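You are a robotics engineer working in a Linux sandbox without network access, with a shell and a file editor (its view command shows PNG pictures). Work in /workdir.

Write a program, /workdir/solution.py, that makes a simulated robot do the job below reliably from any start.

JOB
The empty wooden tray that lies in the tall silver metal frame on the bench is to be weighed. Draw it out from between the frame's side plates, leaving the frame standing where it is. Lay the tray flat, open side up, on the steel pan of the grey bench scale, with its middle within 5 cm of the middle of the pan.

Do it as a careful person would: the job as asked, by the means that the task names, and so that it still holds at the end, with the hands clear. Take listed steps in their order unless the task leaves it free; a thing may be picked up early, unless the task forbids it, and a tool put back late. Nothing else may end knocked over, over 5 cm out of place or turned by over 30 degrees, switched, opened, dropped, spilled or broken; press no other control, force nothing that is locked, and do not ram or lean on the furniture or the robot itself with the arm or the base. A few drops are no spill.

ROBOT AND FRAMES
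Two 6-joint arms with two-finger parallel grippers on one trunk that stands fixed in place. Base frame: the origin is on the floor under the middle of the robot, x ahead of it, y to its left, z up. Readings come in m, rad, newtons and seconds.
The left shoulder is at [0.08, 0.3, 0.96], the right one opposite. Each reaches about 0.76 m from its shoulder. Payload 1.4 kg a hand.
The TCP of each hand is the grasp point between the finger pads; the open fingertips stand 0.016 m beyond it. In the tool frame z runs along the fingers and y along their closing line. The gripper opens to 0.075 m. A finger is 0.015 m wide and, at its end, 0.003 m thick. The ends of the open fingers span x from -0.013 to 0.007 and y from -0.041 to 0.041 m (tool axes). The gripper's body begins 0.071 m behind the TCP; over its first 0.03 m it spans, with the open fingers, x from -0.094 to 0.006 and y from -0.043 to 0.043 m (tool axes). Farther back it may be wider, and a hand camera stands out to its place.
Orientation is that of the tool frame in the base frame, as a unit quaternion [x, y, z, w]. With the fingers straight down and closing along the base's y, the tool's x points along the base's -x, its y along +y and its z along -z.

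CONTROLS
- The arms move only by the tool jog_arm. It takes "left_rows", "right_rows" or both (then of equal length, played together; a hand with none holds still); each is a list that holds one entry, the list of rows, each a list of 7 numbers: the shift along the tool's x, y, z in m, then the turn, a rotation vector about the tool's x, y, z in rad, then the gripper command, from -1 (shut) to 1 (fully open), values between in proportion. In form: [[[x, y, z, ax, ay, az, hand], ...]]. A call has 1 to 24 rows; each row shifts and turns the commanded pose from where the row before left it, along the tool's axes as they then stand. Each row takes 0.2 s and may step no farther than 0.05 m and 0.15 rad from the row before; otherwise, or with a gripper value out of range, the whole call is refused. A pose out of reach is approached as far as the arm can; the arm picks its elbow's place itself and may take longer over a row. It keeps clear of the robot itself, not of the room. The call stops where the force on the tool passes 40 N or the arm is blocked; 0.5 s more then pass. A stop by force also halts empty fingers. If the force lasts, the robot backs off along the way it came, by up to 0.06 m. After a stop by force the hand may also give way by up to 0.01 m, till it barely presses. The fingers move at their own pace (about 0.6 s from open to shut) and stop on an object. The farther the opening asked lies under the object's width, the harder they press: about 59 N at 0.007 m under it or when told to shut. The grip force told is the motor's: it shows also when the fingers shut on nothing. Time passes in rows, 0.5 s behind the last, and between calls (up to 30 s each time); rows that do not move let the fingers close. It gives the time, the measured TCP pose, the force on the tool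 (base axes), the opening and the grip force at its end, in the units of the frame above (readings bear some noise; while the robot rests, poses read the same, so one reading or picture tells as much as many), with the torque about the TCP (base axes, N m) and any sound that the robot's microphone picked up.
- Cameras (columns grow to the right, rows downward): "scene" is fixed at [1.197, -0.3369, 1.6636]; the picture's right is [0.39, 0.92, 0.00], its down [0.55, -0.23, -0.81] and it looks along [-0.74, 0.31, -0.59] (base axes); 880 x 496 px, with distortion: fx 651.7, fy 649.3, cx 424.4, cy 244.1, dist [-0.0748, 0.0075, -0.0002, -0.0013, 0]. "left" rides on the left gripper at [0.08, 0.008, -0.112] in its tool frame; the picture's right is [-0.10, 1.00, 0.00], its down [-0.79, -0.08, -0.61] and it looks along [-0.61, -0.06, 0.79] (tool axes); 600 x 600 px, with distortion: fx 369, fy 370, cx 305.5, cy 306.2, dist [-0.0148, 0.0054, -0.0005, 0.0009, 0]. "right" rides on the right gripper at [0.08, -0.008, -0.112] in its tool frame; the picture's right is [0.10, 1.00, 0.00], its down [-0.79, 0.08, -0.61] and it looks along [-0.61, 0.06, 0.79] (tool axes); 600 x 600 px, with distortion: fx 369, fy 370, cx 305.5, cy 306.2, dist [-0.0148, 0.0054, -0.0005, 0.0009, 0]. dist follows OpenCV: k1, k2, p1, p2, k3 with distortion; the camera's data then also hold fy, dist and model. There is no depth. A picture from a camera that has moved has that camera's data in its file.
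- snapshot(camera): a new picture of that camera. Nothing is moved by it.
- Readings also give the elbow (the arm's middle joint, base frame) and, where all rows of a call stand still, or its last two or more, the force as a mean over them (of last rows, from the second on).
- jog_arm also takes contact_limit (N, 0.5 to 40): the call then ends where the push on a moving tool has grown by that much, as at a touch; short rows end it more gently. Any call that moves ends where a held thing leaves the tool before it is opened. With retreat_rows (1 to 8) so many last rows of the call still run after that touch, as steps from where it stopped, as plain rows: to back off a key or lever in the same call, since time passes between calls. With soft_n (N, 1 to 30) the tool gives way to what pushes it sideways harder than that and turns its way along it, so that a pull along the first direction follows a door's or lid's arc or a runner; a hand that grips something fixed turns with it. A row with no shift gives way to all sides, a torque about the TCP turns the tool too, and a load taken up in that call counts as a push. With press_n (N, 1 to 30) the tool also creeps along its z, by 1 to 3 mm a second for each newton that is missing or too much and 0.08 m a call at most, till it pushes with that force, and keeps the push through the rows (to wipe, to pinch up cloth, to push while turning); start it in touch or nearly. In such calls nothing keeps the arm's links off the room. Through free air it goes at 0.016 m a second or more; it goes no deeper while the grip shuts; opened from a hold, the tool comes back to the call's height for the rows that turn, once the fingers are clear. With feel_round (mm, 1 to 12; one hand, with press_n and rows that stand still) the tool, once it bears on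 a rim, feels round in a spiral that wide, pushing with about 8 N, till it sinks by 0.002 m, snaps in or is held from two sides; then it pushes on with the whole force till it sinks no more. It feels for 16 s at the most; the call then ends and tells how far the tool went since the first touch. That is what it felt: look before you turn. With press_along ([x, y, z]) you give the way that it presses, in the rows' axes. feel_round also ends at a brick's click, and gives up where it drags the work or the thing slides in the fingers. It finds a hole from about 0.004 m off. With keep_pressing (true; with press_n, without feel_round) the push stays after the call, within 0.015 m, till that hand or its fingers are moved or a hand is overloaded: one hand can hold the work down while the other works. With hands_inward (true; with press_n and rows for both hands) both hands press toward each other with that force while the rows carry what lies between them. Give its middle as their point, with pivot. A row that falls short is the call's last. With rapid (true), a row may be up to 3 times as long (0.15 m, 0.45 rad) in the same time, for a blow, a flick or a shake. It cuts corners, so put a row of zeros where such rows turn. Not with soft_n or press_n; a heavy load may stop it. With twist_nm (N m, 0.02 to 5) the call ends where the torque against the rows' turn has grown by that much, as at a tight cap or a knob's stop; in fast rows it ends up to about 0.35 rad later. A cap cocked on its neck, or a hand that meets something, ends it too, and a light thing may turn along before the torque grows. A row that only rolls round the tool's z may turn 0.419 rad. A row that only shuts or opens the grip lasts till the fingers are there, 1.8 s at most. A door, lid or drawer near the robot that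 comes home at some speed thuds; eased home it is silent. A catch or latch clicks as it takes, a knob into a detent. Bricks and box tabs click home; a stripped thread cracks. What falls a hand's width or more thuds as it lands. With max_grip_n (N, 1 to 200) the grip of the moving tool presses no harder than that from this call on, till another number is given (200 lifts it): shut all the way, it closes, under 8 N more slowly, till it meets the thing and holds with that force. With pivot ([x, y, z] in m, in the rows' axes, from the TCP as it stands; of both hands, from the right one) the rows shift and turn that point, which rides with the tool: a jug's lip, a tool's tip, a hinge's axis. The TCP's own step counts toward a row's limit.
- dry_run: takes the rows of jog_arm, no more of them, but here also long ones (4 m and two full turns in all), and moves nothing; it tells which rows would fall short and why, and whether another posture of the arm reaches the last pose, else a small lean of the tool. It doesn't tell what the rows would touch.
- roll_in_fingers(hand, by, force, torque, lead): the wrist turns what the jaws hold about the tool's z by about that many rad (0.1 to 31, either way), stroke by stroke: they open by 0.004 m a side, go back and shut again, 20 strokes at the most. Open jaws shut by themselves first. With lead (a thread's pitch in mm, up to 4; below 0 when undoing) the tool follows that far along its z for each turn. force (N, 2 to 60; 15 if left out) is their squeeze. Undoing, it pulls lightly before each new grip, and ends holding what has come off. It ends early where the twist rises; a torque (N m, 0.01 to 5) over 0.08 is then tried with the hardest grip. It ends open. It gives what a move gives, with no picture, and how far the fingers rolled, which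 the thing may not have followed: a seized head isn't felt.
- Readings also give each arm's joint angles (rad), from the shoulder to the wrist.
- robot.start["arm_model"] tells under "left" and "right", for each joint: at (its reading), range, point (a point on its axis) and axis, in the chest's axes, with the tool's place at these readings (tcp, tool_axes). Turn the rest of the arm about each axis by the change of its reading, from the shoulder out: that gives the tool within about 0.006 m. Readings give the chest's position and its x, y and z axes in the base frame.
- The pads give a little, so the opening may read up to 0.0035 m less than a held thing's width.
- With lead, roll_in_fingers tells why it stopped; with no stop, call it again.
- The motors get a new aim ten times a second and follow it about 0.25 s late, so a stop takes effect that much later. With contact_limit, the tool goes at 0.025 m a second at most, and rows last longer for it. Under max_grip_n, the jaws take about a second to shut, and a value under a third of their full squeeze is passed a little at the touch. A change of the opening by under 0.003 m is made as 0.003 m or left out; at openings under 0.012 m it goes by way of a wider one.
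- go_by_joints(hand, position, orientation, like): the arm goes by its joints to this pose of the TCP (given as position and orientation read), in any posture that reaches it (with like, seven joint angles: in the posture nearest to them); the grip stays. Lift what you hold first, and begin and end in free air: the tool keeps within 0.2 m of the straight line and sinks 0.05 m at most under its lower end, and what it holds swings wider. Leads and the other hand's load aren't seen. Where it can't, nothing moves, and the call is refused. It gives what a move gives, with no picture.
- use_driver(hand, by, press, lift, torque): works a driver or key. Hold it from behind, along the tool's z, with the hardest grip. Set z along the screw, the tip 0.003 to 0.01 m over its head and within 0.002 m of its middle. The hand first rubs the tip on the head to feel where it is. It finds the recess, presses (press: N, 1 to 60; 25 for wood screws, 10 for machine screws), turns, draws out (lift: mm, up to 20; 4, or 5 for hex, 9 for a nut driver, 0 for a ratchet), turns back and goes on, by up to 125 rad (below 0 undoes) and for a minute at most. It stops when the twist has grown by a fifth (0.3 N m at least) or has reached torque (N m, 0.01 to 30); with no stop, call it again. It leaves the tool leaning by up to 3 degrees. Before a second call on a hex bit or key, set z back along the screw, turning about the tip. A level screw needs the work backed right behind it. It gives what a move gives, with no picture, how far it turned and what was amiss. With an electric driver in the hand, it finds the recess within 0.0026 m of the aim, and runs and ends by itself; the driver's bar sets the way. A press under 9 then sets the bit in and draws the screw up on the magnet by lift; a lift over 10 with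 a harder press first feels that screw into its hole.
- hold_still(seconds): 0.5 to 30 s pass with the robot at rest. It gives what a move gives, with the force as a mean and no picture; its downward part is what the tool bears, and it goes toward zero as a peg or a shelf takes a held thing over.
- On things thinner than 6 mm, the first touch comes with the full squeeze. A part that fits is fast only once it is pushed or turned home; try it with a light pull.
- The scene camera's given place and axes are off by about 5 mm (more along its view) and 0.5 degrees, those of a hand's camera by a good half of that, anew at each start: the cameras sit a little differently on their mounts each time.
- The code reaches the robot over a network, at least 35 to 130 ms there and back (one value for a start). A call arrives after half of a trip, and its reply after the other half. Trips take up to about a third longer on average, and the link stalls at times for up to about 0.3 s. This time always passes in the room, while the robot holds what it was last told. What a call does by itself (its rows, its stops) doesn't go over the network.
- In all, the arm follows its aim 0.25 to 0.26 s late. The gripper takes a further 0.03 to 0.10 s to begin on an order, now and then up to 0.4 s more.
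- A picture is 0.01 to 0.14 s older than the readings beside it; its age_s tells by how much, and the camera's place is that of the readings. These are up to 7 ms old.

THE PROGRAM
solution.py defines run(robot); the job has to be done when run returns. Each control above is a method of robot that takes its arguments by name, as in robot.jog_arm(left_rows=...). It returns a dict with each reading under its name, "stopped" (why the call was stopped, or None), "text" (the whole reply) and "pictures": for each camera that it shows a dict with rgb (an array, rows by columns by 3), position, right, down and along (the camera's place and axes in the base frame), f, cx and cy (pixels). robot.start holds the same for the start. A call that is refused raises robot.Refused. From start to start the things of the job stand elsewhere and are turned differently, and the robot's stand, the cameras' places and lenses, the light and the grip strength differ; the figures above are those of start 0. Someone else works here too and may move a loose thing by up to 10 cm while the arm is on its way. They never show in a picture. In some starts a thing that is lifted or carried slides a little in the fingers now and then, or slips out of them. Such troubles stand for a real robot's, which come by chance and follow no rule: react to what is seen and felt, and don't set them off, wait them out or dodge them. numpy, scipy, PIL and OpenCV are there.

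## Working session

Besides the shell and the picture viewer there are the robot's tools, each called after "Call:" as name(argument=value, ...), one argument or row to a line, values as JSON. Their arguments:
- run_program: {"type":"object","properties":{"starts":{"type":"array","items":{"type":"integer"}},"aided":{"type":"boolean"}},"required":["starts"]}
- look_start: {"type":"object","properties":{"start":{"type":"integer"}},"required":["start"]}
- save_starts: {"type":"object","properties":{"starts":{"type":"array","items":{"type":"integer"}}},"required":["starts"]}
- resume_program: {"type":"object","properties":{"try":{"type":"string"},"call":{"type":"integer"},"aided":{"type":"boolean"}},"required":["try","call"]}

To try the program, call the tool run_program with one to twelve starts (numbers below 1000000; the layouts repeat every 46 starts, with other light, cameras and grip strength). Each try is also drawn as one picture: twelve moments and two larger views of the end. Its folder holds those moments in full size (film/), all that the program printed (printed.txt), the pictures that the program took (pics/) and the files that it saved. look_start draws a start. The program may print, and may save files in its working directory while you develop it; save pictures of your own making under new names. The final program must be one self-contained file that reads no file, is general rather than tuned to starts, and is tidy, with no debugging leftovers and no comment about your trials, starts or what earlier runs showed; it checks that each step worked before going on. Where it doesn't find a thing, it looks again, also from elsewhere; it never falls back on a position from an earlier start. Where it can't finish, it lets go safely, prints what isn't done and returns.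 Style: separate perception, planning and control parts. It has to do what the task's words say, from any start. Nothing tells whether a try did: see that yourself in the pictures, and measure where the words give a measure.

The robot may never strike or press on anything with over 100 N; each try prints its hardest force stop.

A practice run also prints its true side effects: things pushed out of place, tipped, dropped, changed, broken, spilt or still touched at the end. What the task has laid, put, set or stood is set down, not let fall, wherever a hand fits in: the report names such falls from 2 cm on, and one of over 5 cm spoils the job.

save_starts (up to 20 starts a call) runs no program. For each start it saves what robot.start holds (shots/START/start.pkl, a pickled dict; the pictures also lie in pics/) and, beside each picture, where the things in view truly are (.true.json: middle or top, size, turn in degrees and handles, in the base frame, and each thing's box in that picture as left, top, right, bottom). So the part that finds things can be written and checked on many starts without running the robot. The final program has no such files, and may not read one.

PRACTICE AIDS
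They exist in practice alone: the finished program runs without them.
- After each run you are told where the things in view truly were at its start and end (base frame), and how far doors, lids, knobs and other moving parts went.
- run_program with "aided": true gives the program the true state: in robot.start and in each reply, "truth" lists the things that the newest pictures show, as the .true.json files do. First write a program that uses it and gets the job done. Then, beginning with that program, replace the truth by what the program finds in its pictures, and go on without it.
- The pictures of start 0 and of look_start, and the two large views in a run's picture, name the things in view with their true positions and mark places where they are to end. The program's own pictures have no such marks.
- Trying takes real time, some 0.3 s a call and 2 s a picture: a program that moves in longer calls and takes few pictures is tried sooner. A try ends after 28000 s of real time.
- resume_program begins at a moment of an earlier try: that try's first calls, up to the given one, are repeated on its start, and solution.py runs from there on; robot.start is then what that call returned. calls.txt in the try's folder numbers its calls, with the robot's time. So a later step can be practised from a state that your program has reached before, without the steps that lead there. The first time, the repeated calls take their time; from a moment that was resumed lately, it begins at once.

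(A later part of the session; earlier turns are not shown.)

View /workdir/dev/sheet6.jpg

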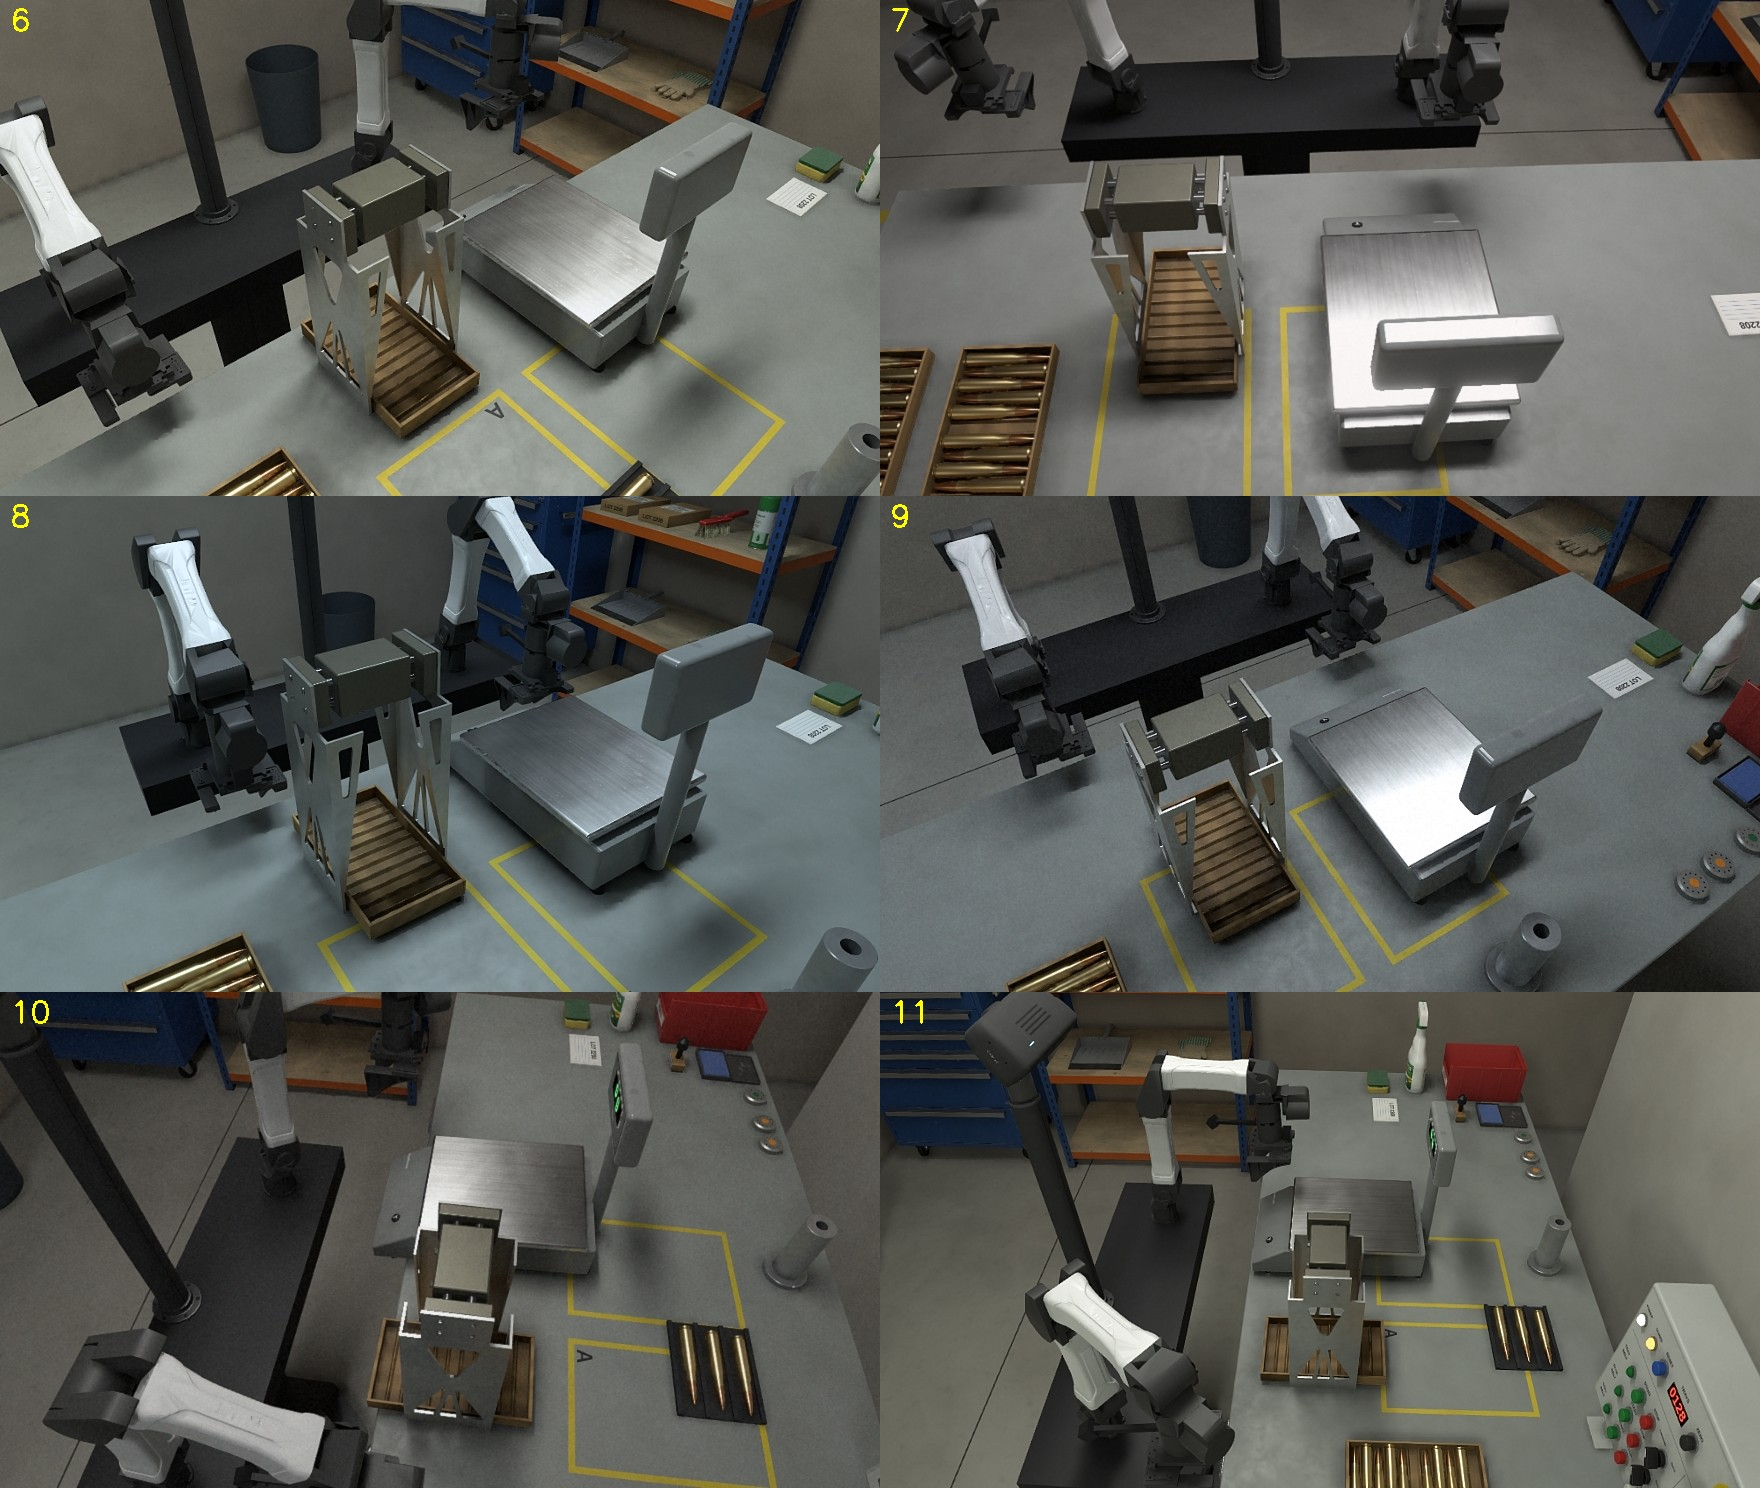

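```bash
cd /workdir; cat > dev/sh2.py <<'E'
import pickle,cv2,numpy as np,json
def g(s,c='scene'): return pickle.load(open(f'shots/{s}/start.pkl','rb'))['pictures'][c]['rgb'][:,:,::-1].copy()
ims=[]
for s in (20,24,28,31,33,30):
    im=g(s); cv2.putText(im,str(s),(10,30),0,1,(0,255,255),2); ims.append(im)
cv2.imwrite('dev/a.jpg',np.vstack([np.hstack(ims[i:i+2]) for i in (0,2,4)]),[1,90])
for s in (2,10,25,33):
    print([t for t in json.load(open(f'shots/{s}/pics/000_scene.true.json'))['things'] if 'scale' in t['name'] or 'drawer' in t['name'] or 'tray' in t['name']])
E
python3 dev/sh2.py
```

```text
[{'name': 'empty wooden tray', 'centre': [0.518, -0.03, 0.897], 'size': [0.146, 0.25, 0.027], 'yaw': -90.0, 'tilt': 0, 'foot_top_z': [0.884, 0.911], 'box': [248, 232, 378, 386]}, {'name': 'bench scale pan', 'top': [0.574, 0.3, 0.98], 'size': [0.226, 0.28], 'yaw': -90.0}, {'name': 'bench scale tare button', 'centre': [0.382, 0.24, 0.932], 'handles': [[0.381, 0.24, 0.933]], 'moves': 'slides', 'axis': [0.55, 0.0, -0.84], 'now': -0.0, 'shut_open': [0.0, 0.002], 'box': [490, 242, 500, 248]}, {'name': 'bench scale', 'centre': [0.551, 0.3, 1.054], 'size': [0.25, 0.42, 0.36], 'yaw': -90.0, 'tilt': 2, 'foot_top_z': [0.866, 1.241], 'box': [423, 234, 644, 493]}, {'name': 'right bench drawer', 'centre': [0.549, -0.2, 0.752], 'handles': [[0.387, -0.2, 0.782]], 'moves': 'slides', 'axis': [-1.0, 0.0, 0.0], 'now': 0.0, 'shut_open': [0.0, 0.36]}, {'name': 'part-filled wooden tray', 'centre': [0.688, -0.31, 0.893], 'size': [0.146, 0.25, 0.027], 'yaw': -90.0, 'tilt': 0, 'foot_top_z': [0.88, 0.907], 'box': [25, 294, 190, 468]}]
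[{'name': 'empty wooden tray', 'centre': [0.46, -0.08, 0.897], 'size': [0.146, 0.25, 0.027], 'yaw': -90.0, 'tilt': 0, 'foot_top_z': [0.884, 0.911], 'box': [367, 325, 535, 436]}, {'name': 'bench scale pan', 'top': [0.516, 0.25, 0.979], 'size': [0.226, 0.28], 'yaw': -90.0}, {'name': 'right bench drawer', 'centre': [0.499, -0.25, 0.752], 'handles': [[0.337, -0.25, 0.782]], 'moves': 'slides', 'axis': [-1.0, 0.0, 0.0], 'now': 0.0, 'shut_open': [0.0, 0.36]}, {'name': 'bench scale tare button', 'centre': [0.324, 0.19, 0.931], 'handles': [[0.323, 0.19, 0.933]], 'moves': 'slides', 'axis': [0.55, 0.0, -0.84], 'now': -0.0, 'shut_open': [0.0, 0.002], 'box': [391, 221, 400, 230]}, {'name': 'bench scale', 'centre': [0.493, 0.25, 1.054], 'size': [0.25, 0.42, 0.36], 'yaw': -90.0, 'tilt': 2, 'foot_top_z': [0.866, 1.241], 'box': [373, 50, 654, 283]}, {'name': 'full wooden tray', 'centre': [0.63, -0.56, 0.893], 'size': [0.146, 0.25, 0.027], 'yaw': -90.0, 'tilt': 0, 'foot_top_z': [0.88, 0.907]}, {'name': 'left bench drawer', 'centre': [0.499, 0.65, 0.752], 'handles': [[0.337, 0.65, 0.782]], 'moves': 'slides', 'axis': [-1.0, 0.0, 0.0], 'now': 0.0, 'shut_open': [0.0, 0.36], 'box': [428, 104, 437, 143]}]
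[{'name': 'empty wooden tray', 'centre': [0.508, 0.07, 0.897], 'size': [0.146, 0.25, 0.027], 'yaw': -90.0, 'tilt': 0, 'foot_top_z': [0.884, 0.911], 'box': [301, 274, 439, 424]}, {'name': 'bench scale pan', 'top': [0.564, 0.4, 0.979], 'size': [0.226, 0.28], 'yaw': -90.0}, {'name': 'right bench drawer', 'centre': [0.549, -0.1, 0.752], 'handles': [[0.387, -0.1, 0.782]], 'moves': 'slides', 'axis': [-1.0, 0.0, 0.0], 'now': 0.0, 'shut_open': [0.0, 0.36]}, {'name': 'bench scale', 'centre': [0.541, 0.4, 1.054], 'size': [0.25, 0.42, 0.36], 'yaw': -90.0, 'tilt': 2, 'foot_top_z': [0.866, 1.241], 'box': [445, 158, 750, 411]}, {'name': 'part-filled wooden tray', 'centre': [0.678, -0.21, 0.893], 'size': [0.146, 0.25, 0.027], 'yaw': -90.0, 'tilt': 0, 'foot_top_z': [0.88, 0.907], 'box': [120, 399, 258, 513]}, {'name': 'full wooden tray', 'centre': [0.678, -0.41, 0.893], 'size': [0.146, 0.25, 0.027], 'yaw': -90.0, 'tilt': 0, 'foot_top_z': [0.88, 0.907], 'box': [-41, 442, 86, 509]}]
[{'name': 'empty wooden tray', 'centre': [0.511, 0.07, 0.897], 'size': [0.146, 0.25, 0.027], 'yaw': -90.0, 'tilt': 0, 'foot_top_z': [0.884, 0.911], 'box': [379, 140, 512, 288]}, {'name': 'bench scale pan', 'top': [0.567, 0.4, 0.979], 'size': [0.226, 0.28], 'yaw': -90.0}, {'name': 'bench scale tare button', 'centre': [0.375, 0.34, 0.931], 'handles': [[0.374, 0.34, 0.933]], 'moves': 'slides', 'axis': [0.55, 0.0, -0.84], 'now': -0.0, 'shut_open': [0.0, 0.002], 'box': [298, 315, 310, 327]}, {'name': 'right bench drawer', 'centre': [0.549, -0.1, 0.752], 'handles': [[0.387, -0.1, 0.782]], 'moves': 'slides', 'axis': [-1.0, 0.0, 0.0], 'now': 0.0, 'shut_open': [0.0, 0.36], 'box': [429, 219, 650, 310]}, {'name': 'bench scale', 'centre': [0.544, 0.4, 1.054], 'size': [0.25, 0.42, 0.36], 'yaw': -90.0, 'tilt': 2, 'foot_top_z':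 [0.866, 1.241], 'box': [92, -9, 348, 366]}, {'name': 'part-filled wooden tray', 'centre': [0.681, -0.21, 0.893], 'size': [0.146, 0.25, 0.027], 'yaw': -90.0, 'tilt': 0, 'foot_top_z': [0.88, 0.907], 'box': [502, 42, 615, 164]}]
```

View /workdir/dev/a.jpg

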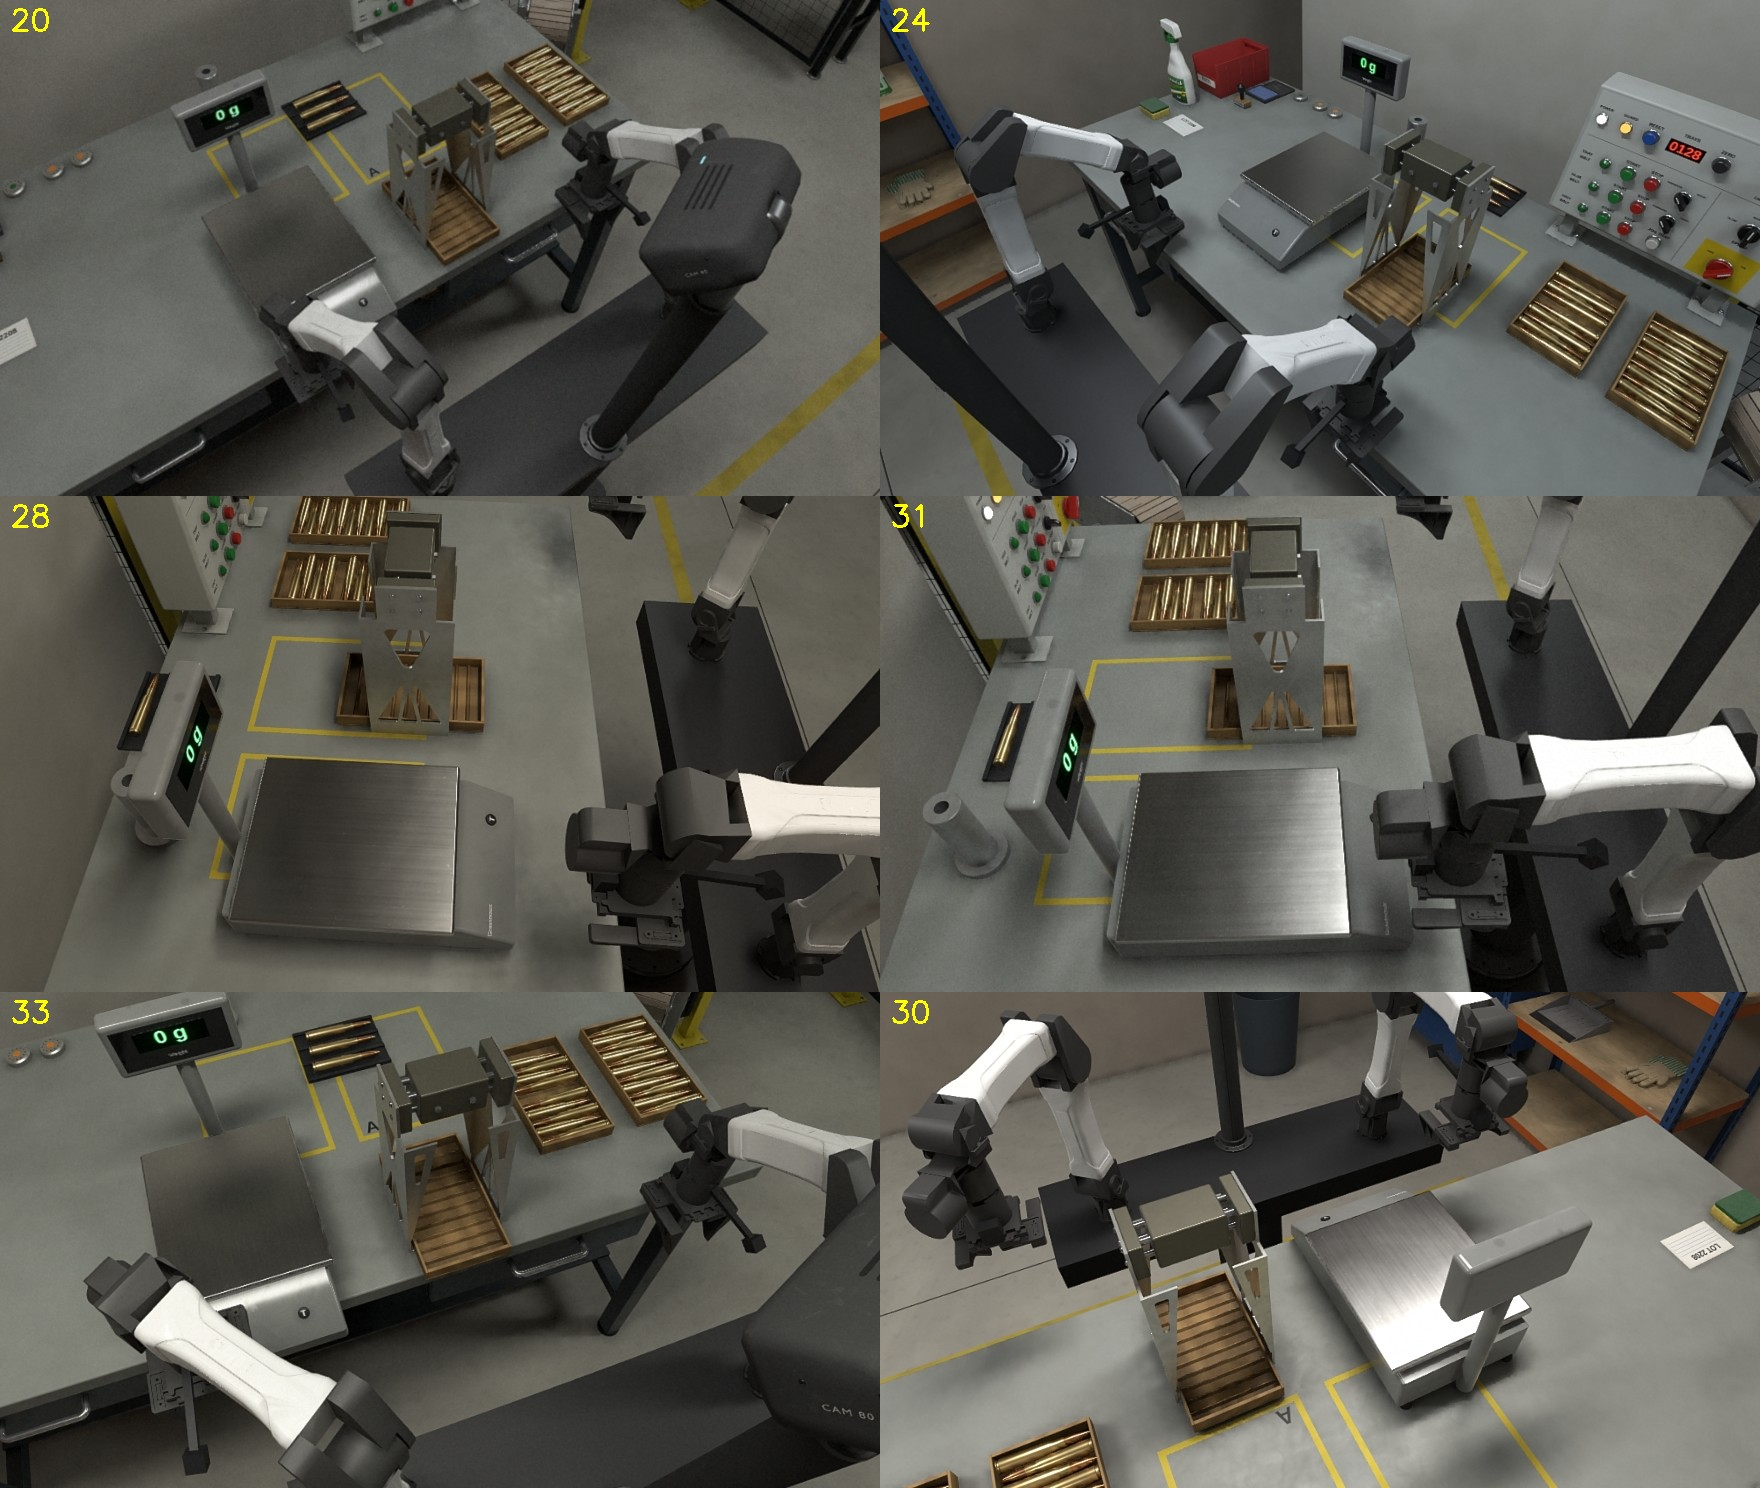

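```bash
cd /workdir; cat > dev/lib.py <<'E'
import pickle,json,cv2,numpy as np
from scipy.spatial.transform import Rotation as Rot
def load(s): return pickle.load(open(f'/workdir/shots/{s}/start.pkl','rb'))
def truth(s):
    T={}
    for c in ['scene','left','right']:
        for t in json.load(open(f'/workdir/shots/{s}/pics/000_{c}.true.json'))['things']: T.setdefault(t['name'],t)
    tr=np.array(T['empty wooden tray']['centre'])
    pan=np.array(T['bench scale pan']['top']) if 'bench scale pan' in T else tr+[0.06,0.33,0.088]
    return tr,pan,T
def KR(p):
    K=np.array([[p['f'],0,p['cx']],[0,p.get('fy',p['f']),p['cy']],[0,0,1.]])
    return K,np.array([p['right'],p['down'],p['along']],float),np.array(p['position'],float),np.array(p.get('dist',[0]*5),float)
def proj(p,X):
    K,R,c,d=KR(p); Y=(np.atleast_2d(X)-c)@R.T
    return cv2.projectPoints(Y.reshape(-1,1,3),np.zeros(3),np.zeros(3),K,d)[0].reshape(-1,2)
def ray(p,uv):
    K,R,c,d=KR(p); n=cv2.undistortPoints(np.array(uv,float).reshape(-1,1,2),K,d).reshape(-1,2)
    v=np.c_[n,np.ones(len(n))]@R
    return c,v/np.linalg.norm(v,axis=1)[:,None]
def onz(p,uv,z):
    c,v=ray(p,uv); return c+v*((z-c[2])/v[:,2])[:,None]
def tri(obs):
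    A=np.zeros((3,3));b=np.zeros(3)
    for p,uv in obs:
        c,v=ray(p,uv);v=v[0];M=np.eye(3)-np.outer(v,v);A+=M;b+=M@c
    return np.linalg.solve(A,b)
E
python3 - <<'E'
import sys; sys.path.insert(0,'/workdir/dev')
from lib import *
P=lambda s:load(s)['pictures']['scene']
# base plate top front corners
print('right front top',tri([(P(0),(177,291)),(P(7),(183,141)),(P(30),(177,267)),(P(28),(639,128))]))
print('right back top',tri([(P(0),(166,231)),(P(7),(196,69)),(P(30),(158,193))]))
print('left front top',tri([(P(7),(599,127)),(P(30),(563,152)),(P(3),(510,178)),(P(2),(603,187))]))
print('post foot',tri([(P(0),(354,194)),(P(7),(390,67)),(P(30),(355,146)),(P(3),(285,158)),(P(20),(603,442))]))
print('right front bottom',tri([(P(0),(182,320)),(P(7),(189,162)),(P(30),(186,294))]))
im=P(8)['rgb'][120:460,270:490,::-1]; a=cv2.resize(im,None,fx=3,fy=3,interpolation=cv2.INTER_CUBIC)
im=P(33)['rgb'][0:340,330:550,::-1]; b=cv2.resize(im,None,fx=3,fy=3,interpolation=cv2.INTER_CUBIC)
cv2.imwrite('/workdir/dev/a.jpg',np.hstack([a,b]))
E
```

```text
right front top [ 0.15105724 -0.41968184  0.85266792]
right back top [-0.01109697 -0.41947101  0.91308953]
left front top [0.15163224 0.43211852 0.84959921]
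post foot [-0.05986913  0.00159809  0.85398036]
right front bottom [ 0.18667525 -0.42351417  0.82916341]
```

View /workdir/dev/a.jpg

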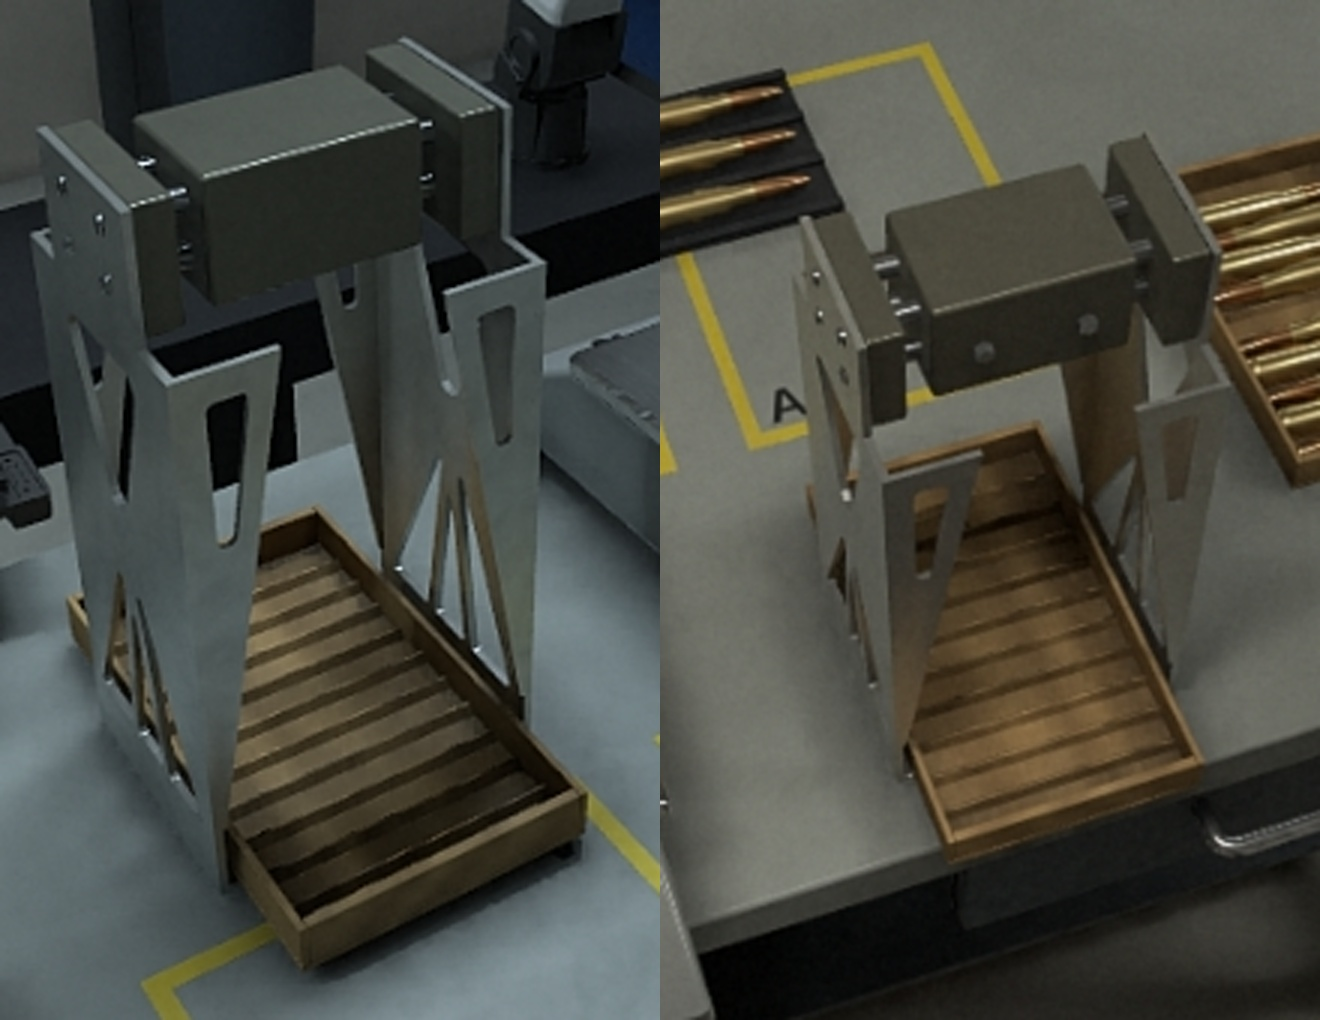

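```bash
cd /workdir; cat >> dev/lib.py <<'E'

class Arm:
    def __init__(s,start,hand):
        m=start['arm_model'][hand]; k=[0,1,3,4,5,6]
        s.at=np.array(m['at'])[k]; s.rng=np.array(m['range'])[k]
        c=np.array(start['chest position'])
        s.pt=np.array(m['point'])[k]+c; s.ax=np.array(m['axis'])[k]; s.ax/=np.linalg.norm(s.ax,axis=1)[:,None]
        s.tcp=np.array(m['tcp'])+c; s.R0=np.array(m['tool_axes']).T
    def fk(s,q):
        R=np.eye(3);t=np.zeros(3);pts=[];axs=[]
        for i in range(6):
            pts.append(R@s.pt[i]+t);axs.append(R@s.ax[i])
            Ri=cv2.Rodrigues(s.ax[i]*(q[i]-s.at[i]))[0]
            t=t+R@(s.pt[i]-Ri@s.pt[i]);R=R@Ri
        return R@s.tcp+t,R@s.R0,np.array(pts),np.array(axs)
    def ik(s,p,R,q=None,it=60):
        q=s.at.copy() if q is None else q.copy()
        for _ in range(it):
            P,Q,pts,axs=s.fk(q)
            e=np.r_[p-P,0.3*cv2.Rodrigues(R@Q.T)[0].ravel()]
            if np.linalg.norm(e)<1e-4: break
            J=np.r_[np.cross(axs,P-pts).T,0.3*axs.T]
            dq=J.T@np.linalg.solve(J@J.T+1e-4*np.eye(6),e)
            dq*=min(1,0.4/max(abs(dq).max(),1e-9))
            q=np.clip(q+dq,s.rng[:,0],s.rng[:,1])
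        return q,np.linalg.norm(e)
    def margin(s,q): return np.minimum(q-s.rng[:,0],s.rng[:,1]-q).min()
def rx(a): return Rot.from_rotvec([a,0,0]).as_matrix()
def ry(a): return Rot.from_rotvec([0,a,0]).as_matrix()
def rz(a): return Rot.from_rotvec([0,0,a]).as_matrix()
DOWN=np.diag([-1.,1,-1])
E
cat > dev/reach.py <<'E'
from lib import *
D=np.radians
st=load(1)
arms={h:Arm(st,h) for h in('left','right')}
def grasps():
    for side in(1,-1):
        for t in (0,15,30,45,60):
            yield f'S{side:+d}p{t}',np.array([-0.10,side*0.071,0.01]),ry(-D(t))@DOWN
    for roll in(90,-90):
        for t in(-60,-45,-30,-15,0,15,30,45,60):
            yield f'E{roll:+d}t{t}',np.array([-0.123,0,0.01]),rx(D(t))@rz(D(roll))@DOWN
seen=set()
for s in range(34):
    tr,pan,_=truth(s)
    key=(round(tr[0]/0.03),round(tr[1]/0.05))
    if key in seen: continue
    seen.add(key)
    out=[]
    for h,a in arms.items():
        for name,g,R in grasps():
            q=None;ok=True;m=9
            for d in(0,0.07,0.14,0.21):
                q,e=a.ik(tr+g-[d,0,0],R,q)
                if e>1e-3: ok=False;break
                m=min(m,a.margin(q))
            if not ok or m<0.08: continue
            ys=[]
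            for yaw in range(-90,91,15):
                Z=rz(D(yaw));q2,e=a.ik(pan+[0,0,0.04]+Z@g,Z@R,q,30)
                if e<1e-3 and a.margin(q2)>0.08: ys.append(yaw)
            if ys: out.append(f'{h[0]}:{name}[{ys[0]},{ys[-1]}]')
    print(s,tr[:2],' '.join(out))
E
cd dev; time python3 reach.py
```

```text
0 [0.507 0.07 ] l:S+1p15[30,45] l:S+1p30[-15,60] l:S+1p45[-30,60] l:S+1p60[-30,75] l:S-1p15[-15,0] l:S-1p30[-45,30] l:S-1p45[-45,45] l:S-1p60[-45,60] l:E-90t-60[30,90] l:E-90t-45[30,90] l:E-90t-30[30,90]
1 [ 0.63  -0.241] r:S+1p60[30,60] r:S-1p60[0,30]
2 [ 0.518 -0.03 ] l:S+1p15[0,30] l:S+1p30[-30,45] l:S+1p45[-45,60] l:S+1p60[-45,60] l:S-1p30[-45,30] l:S-1p45[-60,45] l:S-1p60[-60,45] l:E-90t-60[15,90] l:E-90t-45[15,90] l:E-90t-30[30,75]
3 [0.481 0.02 ] l:S+1p15[0,45] l:S+1p30[-30,60] l:S+1p45[-30,60] l:S+1p60[-45,60] l:S-1p15[-30,15] l:S-1p30[-45,30] l:S-1p45[-45,45] l:S-1p60[-45,45] l:E-90t-60[30,90] l:E-90t-45[30,90] l:E-90t-30[30,90]
5 [ 0.58  -0.275] r:S+1p45[30,60] r:S+1p60[15,75] r:S-1p45[0,30] r:S-1p60[-15,45]
6 [0.498 0.02 ] l:S+1p15[15,45] l:S+1p30[-15,60] l:S+1p45[-30,60] l:S+1p60[-45,60] l:S-1p15[-30,0] l:S-1p30[-45,30] l:S-1p45[-45,45] l:S-1p60[-45,45] l:E-90t-60[30,90] l:E-90t-45[30,90] l:E-90t-30[30,90]
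7 [ 0.614 -0.13 ] l:S+1p45[-30,30] l:S+1p60[-45,45] l:E-90t-60[15,90] l:E-90t-45[30,60]
8 [ 0.555 -0.18 ] l:S+1p45[-45,30] l:S+1p60[-45,45] l:E-90t-60[15,90] l:E-90t-45[15,75] r:S+1p60[30,75] r:S-1p60[0,45]
9 [ 0.675 -0.13 ] l:S+1p45[0,15] l:S+1p60[-30,30]
10 [ 0.46 -0.08] l:S+1p15[-15,45] l:S+1p30[-45,45] l:S+1p45[-45,45] l:S+1p60[-60,45] l:S-1p30[-60,30] l:S-1p45[-60,45] l:S-1p60[-60,45] l:E-90t-60[15,90] l:E-90t-45[15,90] l:E-90t-30[15,90] l:E-90t-15[15,45] r:S+1p60[45,90] r:S-1p60[15,60]
11 [ 0.479 -0.13 ] l:S+1p15[-15,30] l:S+1p30[-45,45] l:S+1p45[-45,45] l:S+1p60[-60,45] l:S-1p60[-75,30] l:E-90t-60[15,90] l:E-90t-45[15,90] l:E-90t-30[15,75] r:S+1p45[60,75] r:S+1p60[30,90] r:S-1p45[15,45] r:S-1p60[0,60] r:E+90t60[-15,0]
15 [ 0.605 -0.18 ] l:S+1p45[-30,30] l:S+1p60[-45,45] l:E-90t-60[15,75] r:S+1p60[45,60] r:S-1p60[15,30]
16 [ 0.63  -0.034] l:S+1p30[15,15] l:S+1p45[-15,45] l:S+1p60[-30,45] l:S-1p60[-60,30] l:E-90t-60[30,90] l:E-90t-45[45,60]
18 [ 0.546 -0.03 ] l:S+1p30[-15,45] l:S+1p45[-30,60] l:S+1p60[-45,60] l:S-1p30[-45,15] l:S-1p45[-60,30] l:S-1p60[-60,45] l:E-90t-60[15,90] l:E-90t-45[30,90] l:E-90t-30[30,60]
19 [0.494 0.12 ] l:S+1p15[30,45] l:S+1p30[0,75] l:S+1p45[-15,75] l:S+1p60[-30,75] l:S-1p15[-15,0] l:S-1p30[-30,45] l:S-1p45[-45,60] l:S-1p60[-45,60] l:E-90t-60[45,90] l:E-90t-45[45,90] l:E-90t-30[45,90]
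22 [ 0.521 -0.08 ] l:S+1p15[15,15] l:S+1p30[-30,45] l:S+1p45[-45,45] l:S+1p60[-45,45] l:S-1p45[-60,30] l:S-1p60[-60,45] l:E-90t-60[15,90] l:E-90t-45[15,90] l:E-90t-30[15,75] r:S+1p60[45,75] r:S-1p60[15,45]
23 [ 0.68  -0.276] r:S+1p60[30,45] r:S-1p60[0,15]
24 [ 0.665 -0.18 ] l:S+1p60[-30,30]
28 [ 0.624 -0.13 ] l:S+1p45[-15,30] l:S+1p60[-30,45] l:E-90t-60[15,75]
30 [ 0.467 -0.23 ] l:S+1p45[-60,30] l:S+1p60[-75,30] l:E-90t-60[0,90] l:E-90t-45[0,75] r:S+1p30[45,75] r:S+1p45[30,90] r:S+1p60[15,90] r:S-1p30[15,30] r:E+90t-45[60,60] r:E+90t45[-30,15] r:E-90t45[15,15]
31 [ 0.544 -0.13 ] l:S+1p30[-30,30] l:S+1p45[-45,45] l:S+1p60[-45,45] l:S-1p60[-60,30] l:E-90t-60[15,90] l:E-90t-45[15,75] l:E-90t-30[30,45] r:S+1p60[45,75] r:S-1p60[15,45]
32 [ 0.658 -0.03 ] l:S+1p45[0,45] l:S+1p60[-30,45] l:S-1p60[-45,30] l:E-90t-60[30,75]
real	0m28.138s
user	0m28.254s
sys	0m0.036s
```

```bash
cd /workdir; cat > dev/expbase.py <<'E'
import pickle, numpy as np, cv2
from scipy.spatial.transform import Rotation as Rot
def rx(a): return Rot.from_rotvec([a,0,0]).as_matrix()
def ry(a): return Rot.from_rotvec([0,a,0]).as_matrix()
def rz(a): return Rot.from_rotvec([0,0,a]).as_matrix()
DOWN=np.diag([-1.,1,-1]); D=np.radians
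np.set_printoptions(precision=4,suppress=True,linewidth=160)
LOG=[]
class H:
    def __init__(s,robot,hand): s.r=robot;s.h=hand;s.last=robot.start;s.g=1.0
    def pose(s): return np.array(s.last[s.h+'_position']),Rot.from_quat(s.last[s.h+'_orientation']).as_matrix()
    def step(s,p,R,lin=0.03,ang=0.12,**kw):
        p0,R0=s.pose(); w=Rot.from_matrix(R0.T@R).as_rotvec()
        n=int(max(1,np.ceil(np.linalg.norm(p-p0)/lin),np.ceil(np.linalg.norm(w)/ang)))
        rows=[list(map(float,np.r_[(R0@Rot.from_rotvec(w*i/n).as_matrix()).T@(p-p0)/n,w/n,s.g])) for i in range(n)]
        for i in range(0,n,24):
            s.last=s.r.jog_arm(**{s.h+'_rows':[rows[i:i+24]]},**kw)
            if s.last['stopped']: print('STOP',s.last['stopped']);break
        p1,R1=s.pose()
        print('t',s.last['time'],'err mm',(p1-p)*1e3,'deg',np.degrees(Rot.from_matrix(R1@R.T).as_rotvec()),'F',s.last[s.h+'_force'],'M',s.last[s.h+'_moment'],'open',s.last[s.h+'_opening'],list(s.last['pictures']))
    def go(s,p,R,n=2,**kw):
        for _ in range(n): s.step(np.array(p,float),R,**kw)
    def grip(s,g,**kw):
        s.g=g; s.last=s.r.jog_arm(**{s.h+'_rows':[[[0,0,0,0,0,0,g]]*4]},**kw); print(s.last['text'])
    def snap(s,c=None,tag=''):
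        r=s.r.snapshot(camera=c or s.h); LOG.append((tag,c or s.h,r,s.last)); pickle.dump(LOG,open('log.pkl','wb'))
        print('snap',tag,[ (t['centre'],t['yaw'],t['tilt']) for t in r.get('truth',[]) if t['name'] in('empty wooden tray','metal frame')]); return r
E
cat > dev/e1.py <<'E'
def run(robot):
    T=robot.start['truth']; T=T['things'] if isinstance(T,dict) else T
    tr=np.array([t for t in T if t['name']=='empty wooden tray'][0]['centre'])
    L=H(robot,'left')
    p,R=L.pose()
    L.go([0.26,0.28,1.05],ry(-D(20))@DOWN,3)
    print(L.last['text'])
    L.snap(tag='a')
    for i,(off,pit,yaw) in enumerate([((-0.25,0.07,0.16),20,0),((-0.22,0.07,0.12),10,0),((-0.2,0.07,0.10),25,0),((-0.2,0.07,0.10),40,0),((-0.16,0.07,0.07),40,0)]):
        L.go(tr+off,rz(D(yaw))@ry(-D(pit))@DOWN,3)
        L.snap(tag=f'v{i}')
    L.snap('scene')
E
cat dev/expbase.py dev/e1.py > solution.py
```

```text
(no output)
```

Call:
run_program(
  starts=[18],
  aided=true,
)

```text
start 18: the program ran to its end; ended at 19 s after 25 calls; force stops 0; side effects: none; picture: runs/004_start18/film.png
truly, at the start (base frame, m): empty wooden tray middle [0.546, -0.03, 0.897], turned -90.0 degrees; bench scale pan top [0.606, 0.3, 0.985], turned -90.0 degrees; bench scale tare button middle [0.412, 0.24, 0.944], slid to -0.0 (shut 0.0, open 0.002); bench scale middle [0.586, 0.3, 1.06], turned -90.0 degrees; brass cartridge middle [0.608, -0.51, 0.893], turned 3.0 degrees; metal frame middle [0.546, -0.03, 1.045], turned -90.0 degrees; brass cartridge middle [0.63, -0.51, 0.893], turned 3.0 degrees; brass cartridge middle [0.608, -0.31, 0.893], turned 3.0 degrees; right bench drawer middle [0.449, -0.2, 0.752], slid to 0.0 (shut 0.0, open 0.36); brass cartridge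 middle [0.651, -0.51, 0.893], turned 3.0 degrees
truly, at the end (base frame, m): empty wooden tray middle [0.546, -0.03, 0.897], turned -90.0 degrees; bench scale pan top [0.606, 0.3, 0.985], turned -90.0 degrees; bench scale tare button middle [0.412, 0.24, 0.944], slid to -0.0 (shut 0.0, open 0.002); metal frame middle [0.546, -0.03, 1.045], turned -90.0 degrees; right bench drawer middle [0.449, -0.2, 0.752], slid to 0.0 (shut 0.0, open 0.36); bench scale middle [0.586, 0.3, 1.06], turned -90.0 degrees; brass cartridge middle [0.608, -0.51, 0.893], turned 3.0 degrees; brass cartridge middle [0.63, -0.51, 0.893], turned 3.0 degrees; brass cartridge middle [0.608, -0.31, 0.893], turned 3.0 degrees; brass cartridge middle [0.63, -0.31, 0.893], turned 3.0 degrees; brass cartridge middle [0.651, -0.51, 0.893], turned 3.0 degrees; brass cartridge middle [0.673, -0.31, 0.893], turned 3.0 degrees
truly, parts that move: bench scale tare button slides from 0 (shut) to 2 (open) mm: -0 at the start, -0 to -0 on the way, -0 at the end; right bench drawer slides from 0 (shut) to 360 (open) mm: 0 at the start, 0 to 0 on the way, 0 at the end
 1.529, 1.576, -0.627]
right_elbow: [0.0809, -0.3157, 1.224]
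left joints allow a turn about the tool's z of: [2.443, -2.094]
chest position: [0.0001, 0.0, 0.9599]
chest axes: [[1.0, 0.0, 0.0], [0.0, 1.0, 0.0], [0.0, 0.0, 1.0]]
snap a [([0.546, -0.03, 0.897], -90.0, 0), ([0.546, -0.03, 1.045], -90.0, 0)]
t 5.5 err mm [2.2 0.2 0.3] deg [-0.531  -0.5072  0.3718] F [-4.0, 4.9, -4.8] M [-0.06, -0.01, -0.01] open 0.075 []
t 6.4 err mm [-0.2  0.2  0.9] deg [ 0.0929 -0.0359  0.1327] F [-1.8, 4.3, -4.6] M [-0.02, -0.06, -0.04] open 0.075 []
t 7.2 err mm [-0.2  0.2  1. ] deg [ 0.0929 -0.0359  0.1327] F [-0.3, 2.2, -0.9] M [-0.03, 0.01, -0.02] open 0.075 []
snap v0 [([0.546, -0.03, 0.897], -90.0, 0), ([0.546, -0.03, 1.045], -90.0, 0)]
t 8.4 err mm [-0.6 -2.2  0.8] deg [ 0.1341 -0.3266 -0.2183] F [-6.9, 5.5, -4.8] M [-0.05, -0.12, 0.08] open 0.075 []
t 9.3 err mm [ 1.1 -0.6 -0.1] deg [0.   0.13 0.  ] F [0.0, -2.4, 2.4] M [0.01, -0.02, 0.04] open 0.075 []
t 10.1 err mm [-0.3  0.9 -2.5] deg [ 0.3523  0.4822 -0.0842] F [2.2, -2.4, 1.7] M [0.02, -0.03, 0.02] open 0.075 []
snap v1 [([0.546, -0.03, 0.897], -90.0, 0), ([0.546, -0.03, 1.045], -90.0, 0)]
t 11.5 err mm [-0.5  2.  -3.2] deg [0.1741 0.8745 0.2733] F [4.9, -3.8, 3.8] M [0.02, 0.11, 0.01] open 0.075 []
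t 12.3 err mm [-0.3 -0.2 -1.4] deg [ 0.2486 -0.07   -0.0623] F [3.8, -3.1, 1.1] M [-0.01, 0.06, 0.01] open 0.075 []
t 13.2 err mm [ 0.2 -0.5 -0.5] deg [ 0.     -0.2937  0.    ] F [1.3, -2.2, 0.2] M [0.02, 0.04, -0.07] open 0.075 []
snap v2 [([0.546, -0.03, 0.897], -90.0, 0), ([0.546, -0.03, 1.045], -90.0, 0)]
t 14.5 err mm [-0.   0.2  1.6] deg [-0.2936  0.2686  0.1369] F [1.0, -1.8, 0.6] M [0.0, 0.08, -0.02] open 0.075 []
t 15.3 err mm [-0.  -1.1  0.7] deg [-0.0685 -0.1327 -0.1469] F [2.3, -2.0, 1.6] M [0.02, 0.1, 0.02] open 0.075 []
t 16.2 err mm [ 0.4  0.9 -0.7] deg [ 0.0392  0.0142 -0.1077] F [3.4, -5.5, 2.7] M [0.1, 0.07, -0.02] open 0.075 []
snap v3 [([0.546, -0.03, 0.897], -90.0, 0), ([0.546, -0.03, 1.045], -90.0, 0)]
t 17.4 err mm [-2.   1.1  5.9] deg [-0.47   -0.8572 -0.0491] F [-3.2, 2.7, 0.0] M [0.07, 0.03, 0.05] open 0.075 []
t 18.2 err mm [-0.8  0.2 -3.3] deg [0.5778 0.2297 0.0883] F [-2.9, 1.8, -1.9] M [0.01, -0.03, 0.01] open 0.075 []
t 19.0 err mm [-0.6 -0.1 -3. ] deg [ 0.2544  0.2686 -0.0293] F [-0.9, -0.7, -0.3] M [0.07, 0.01, 0.02] open 0.075 []
snap v4 [([0.546, -0.03, 0.897], -90.0, 0), ([0.546, -0.03, 1.045], -90.0, 0)]
snap  [([0.546, -0.03, 0.897], -90.0, 0), ([0.546, -0.03, 1.045], -90.0, 0)]
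```

```bash
cd /workdir; ls -R runs/004_start18 | head -60; head -40 runs/004_start18/printed.txt; cat > dev/mont.py <<'E'
import sys,cv2,numpy as np,glob
fs=[]
for a in sys.argv[2:]: fs+=sorted(glob.glob(a))
n=int(sys.argv[1]); ims=[cv2.imread(f) for f in fs]
h=max(i.shape[0] for i in ims); w=max(i.shape[1] for i in ims)
out=[]
for f,i in zip(fs,ims):
    o=np.zeros((h,w,3),np.uint8); o[:i.shape[0],:i.shape[1]]=i; cv2.putText(o,f.split('/')[-1],(5,20),0,0.6,(0,255,255),1); out.append(o)
while len(out)%n: out.append(np.zeros((h,w,3),np.uint8))
cv2.imwrite('/workdir/dev/a.jpg',np.vstack([np.hstack(out[i:i+n]) for i in range(0,len(out),n)]),[1,90])
E
python3 dev/mont.py 3 'runs/004_start18/pics/*left.png'
```

```text
runs/004_start18:
calls.txt
film
film.png
log.pkl
pics
printed.txt
solution.py

runs/004_start18/film:
00_0s.png
01_0s.png
02_6s.png
03_6s.png
04_11s.png
05_11s.png
06_17s.png
07_17s.png
08_19s.png
09_19s.png
10_19s.png
11_19s.png

runs/004_start18/pics:
000_left.json
000_left.png
000_right.json
000_right.png
000_scene.json
000_scene.png
004_left.json
004_left.png
009_left.json
009_left.png
013_left.json
013_left.png
018_left.json
018_left.png
022_left.json
022_left.png
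027_left.json
027_left.png
028_scene.json
028_scene.png
t 1.2 err mm [ 0.9  0.8 -0.1] deg [-0.2257  0.661  -0.0398] F [1.9, 1.2, 2.1] M [-0.06, 0.09, -0.05] open 0.075 []
t 2.0 err mm [-0.1  0.3  0.4] deg [-0.0531 -0.1487 -0.3583] F [2.4, -0.2, 2.8] M [-0.02, 0.07, -0.05] open 0.075 []
t 2.9 err mm [-0.4 -0.8  0.3] deg [ 0.3387 -0.1687  0.0597] F [1.1, 0.6, 1.0] M [0.0, 0.08, -0.04] open 0.075 []
time: 2.9
left_position: [0.2596, 0.2792, 1.0503]
left_orientation: [0.0, 0.984, 0.003, 0.175]
left_force: [1.1, 0.6, 1.0]
left_moment: [0.0, 0.08, -0.04]
left_opening: 0.075
left_gripper_force: 0.1
left_joint angles: [0.119, -0.379, 0.0, 1.843, 1.328, 1.618, 0.11]
left_elbow: [-0.0169, 0.309, 1.2052]
right_position: [0.2367, -0.4626, 1.0342]
right_orientation: [0.003, 1.0, -0.004, 0.0]
right_force: [-0.5, 0.7, 0.8]
right_moment: [-0.02, 0.0, 0.02]
right_opening: 0.075
right_gripper_force: 0.1
right_joint angles: [-0.632, 0.024, 0.0, 1.585, 1.529, 1.576, -0.627]
right_elbow: [0.0809, -0.3157, 1.224]
left joints allow a turn about the tool's z of: [2.443, -2.094]
chest position: [0.0001, 0.0, 0.9599]
chest axes: [[1.0, 0.0, 0.0], [0.0, 1.0, 0.0], [0.0, 0.0, 1.0]]
snap a [([0.546, -0.03, 0.897], -90.0, 0), ([0.546, -0.03, 1.045], -90.0, 0)]
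t 5.5 err mm [2.2 0.2 0.3] deg [-0.531  -0.5072  0.3718] F [-4.0, 4.9, -4.8] M [-0.06, -0.01, -0.01] open 0.075 []
t 6.4 err mm [-0.2  0.2  0.9] deg [ 0.0929 -0.0359  0.1327] F [-1.8, 4.3, -4.6] M [-0.02, -0.06, -0.04] open 0.075 []
t 7.2 err mm [-0.2  0.2  1. ] deg [ 0.0929 -0.0359  0.1327] F [-0.3, 2.2, -0.9] M [-0.03, 0.01, -0.02] open 0.075 []
snap v0 [([0.546, -0.03, 0.897], -90.0, 0), ([0.546, -0.03, 1.045], -90.0, 0)]
t 8.4 err mm [-0.6 -2.2  0.8] deg [ 0.1341 -0.3266 -0.2183] F [-6.9, 5.5, -4.8] M [-0.05, -0.12, 0.08] open 0.075 []
t 9.3 err mm [ 1.1 -0.6 -0.1] deg [0.   0.13 0.  ] F [0.0, -2.4, 2.4] M [0.01, -0.02, 0.04] open 0.075 []
t 10.1 err mm [-0.3  0.9 -2.5] deg [ 0.3523  0.4822 -0.0842] F [2.2, -2.4, 1.7] M [0.02, -0.03, 0.02] open 0.075 []
snap v1 [([0.546, -0.03, 0.897], -90.0, 0), ([0.546, -0.03, 1.045], -90.0, 0)]
t 11.5 err mm [-0.5  2.  -3.2] deg [0.1741 0.8745 0.2733] F [4.9, -3.8, 3.8] M [0.02, 0.11, 0.01] open 0.075 []
t 12.3 err mm [-0.3 -0.2 -1.4] deg [ 0.2486 -0.07   -0.0623] F [3.8, -3.1, 1.1] M [-0.01, 0.06, 0.01] open 0.075 []
t 13.2 err mm [ 0.2 -0.5 -0.5] deg [ 0.     -0.2937  0.    ] F [1.3, -2.2, 0.2] M [0.02, 0.04, -0.07] open 0.075 []
snap v2 [([0.546, -0.03, 0.897], -90.0, 0), ([0.546, -0.03, 1.045], -90.0, 0)]
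t 14.5 err mm [-0.   0.2  1.6] deg [-0.2936  0.2686  0.1369] F [1.0, -1.8, 0.6] M [0.0, 0.08, -0.02] open 0.075 []
t 15.3 err mm [-0.  -1.1  0.7] deg [-0.0685 -0.1327 -0.1469] F [2.3, -2.0, 1.6] M [0.02, 0.1, 0.02] open 0.075 []
t 16.2 err mm [ 0.4  0.9 -0.7] deg [ 0.0392  0.0142 -0.1077] F [3.4, -5.5, 2.7] M [0.1, 0.07, -0.02] open 0.075 []
snap v3 [([0.546, -0.03, 0.897], -90.0, 0), ([0.546, -0.03, 1.045], -90.0, 0)]
```

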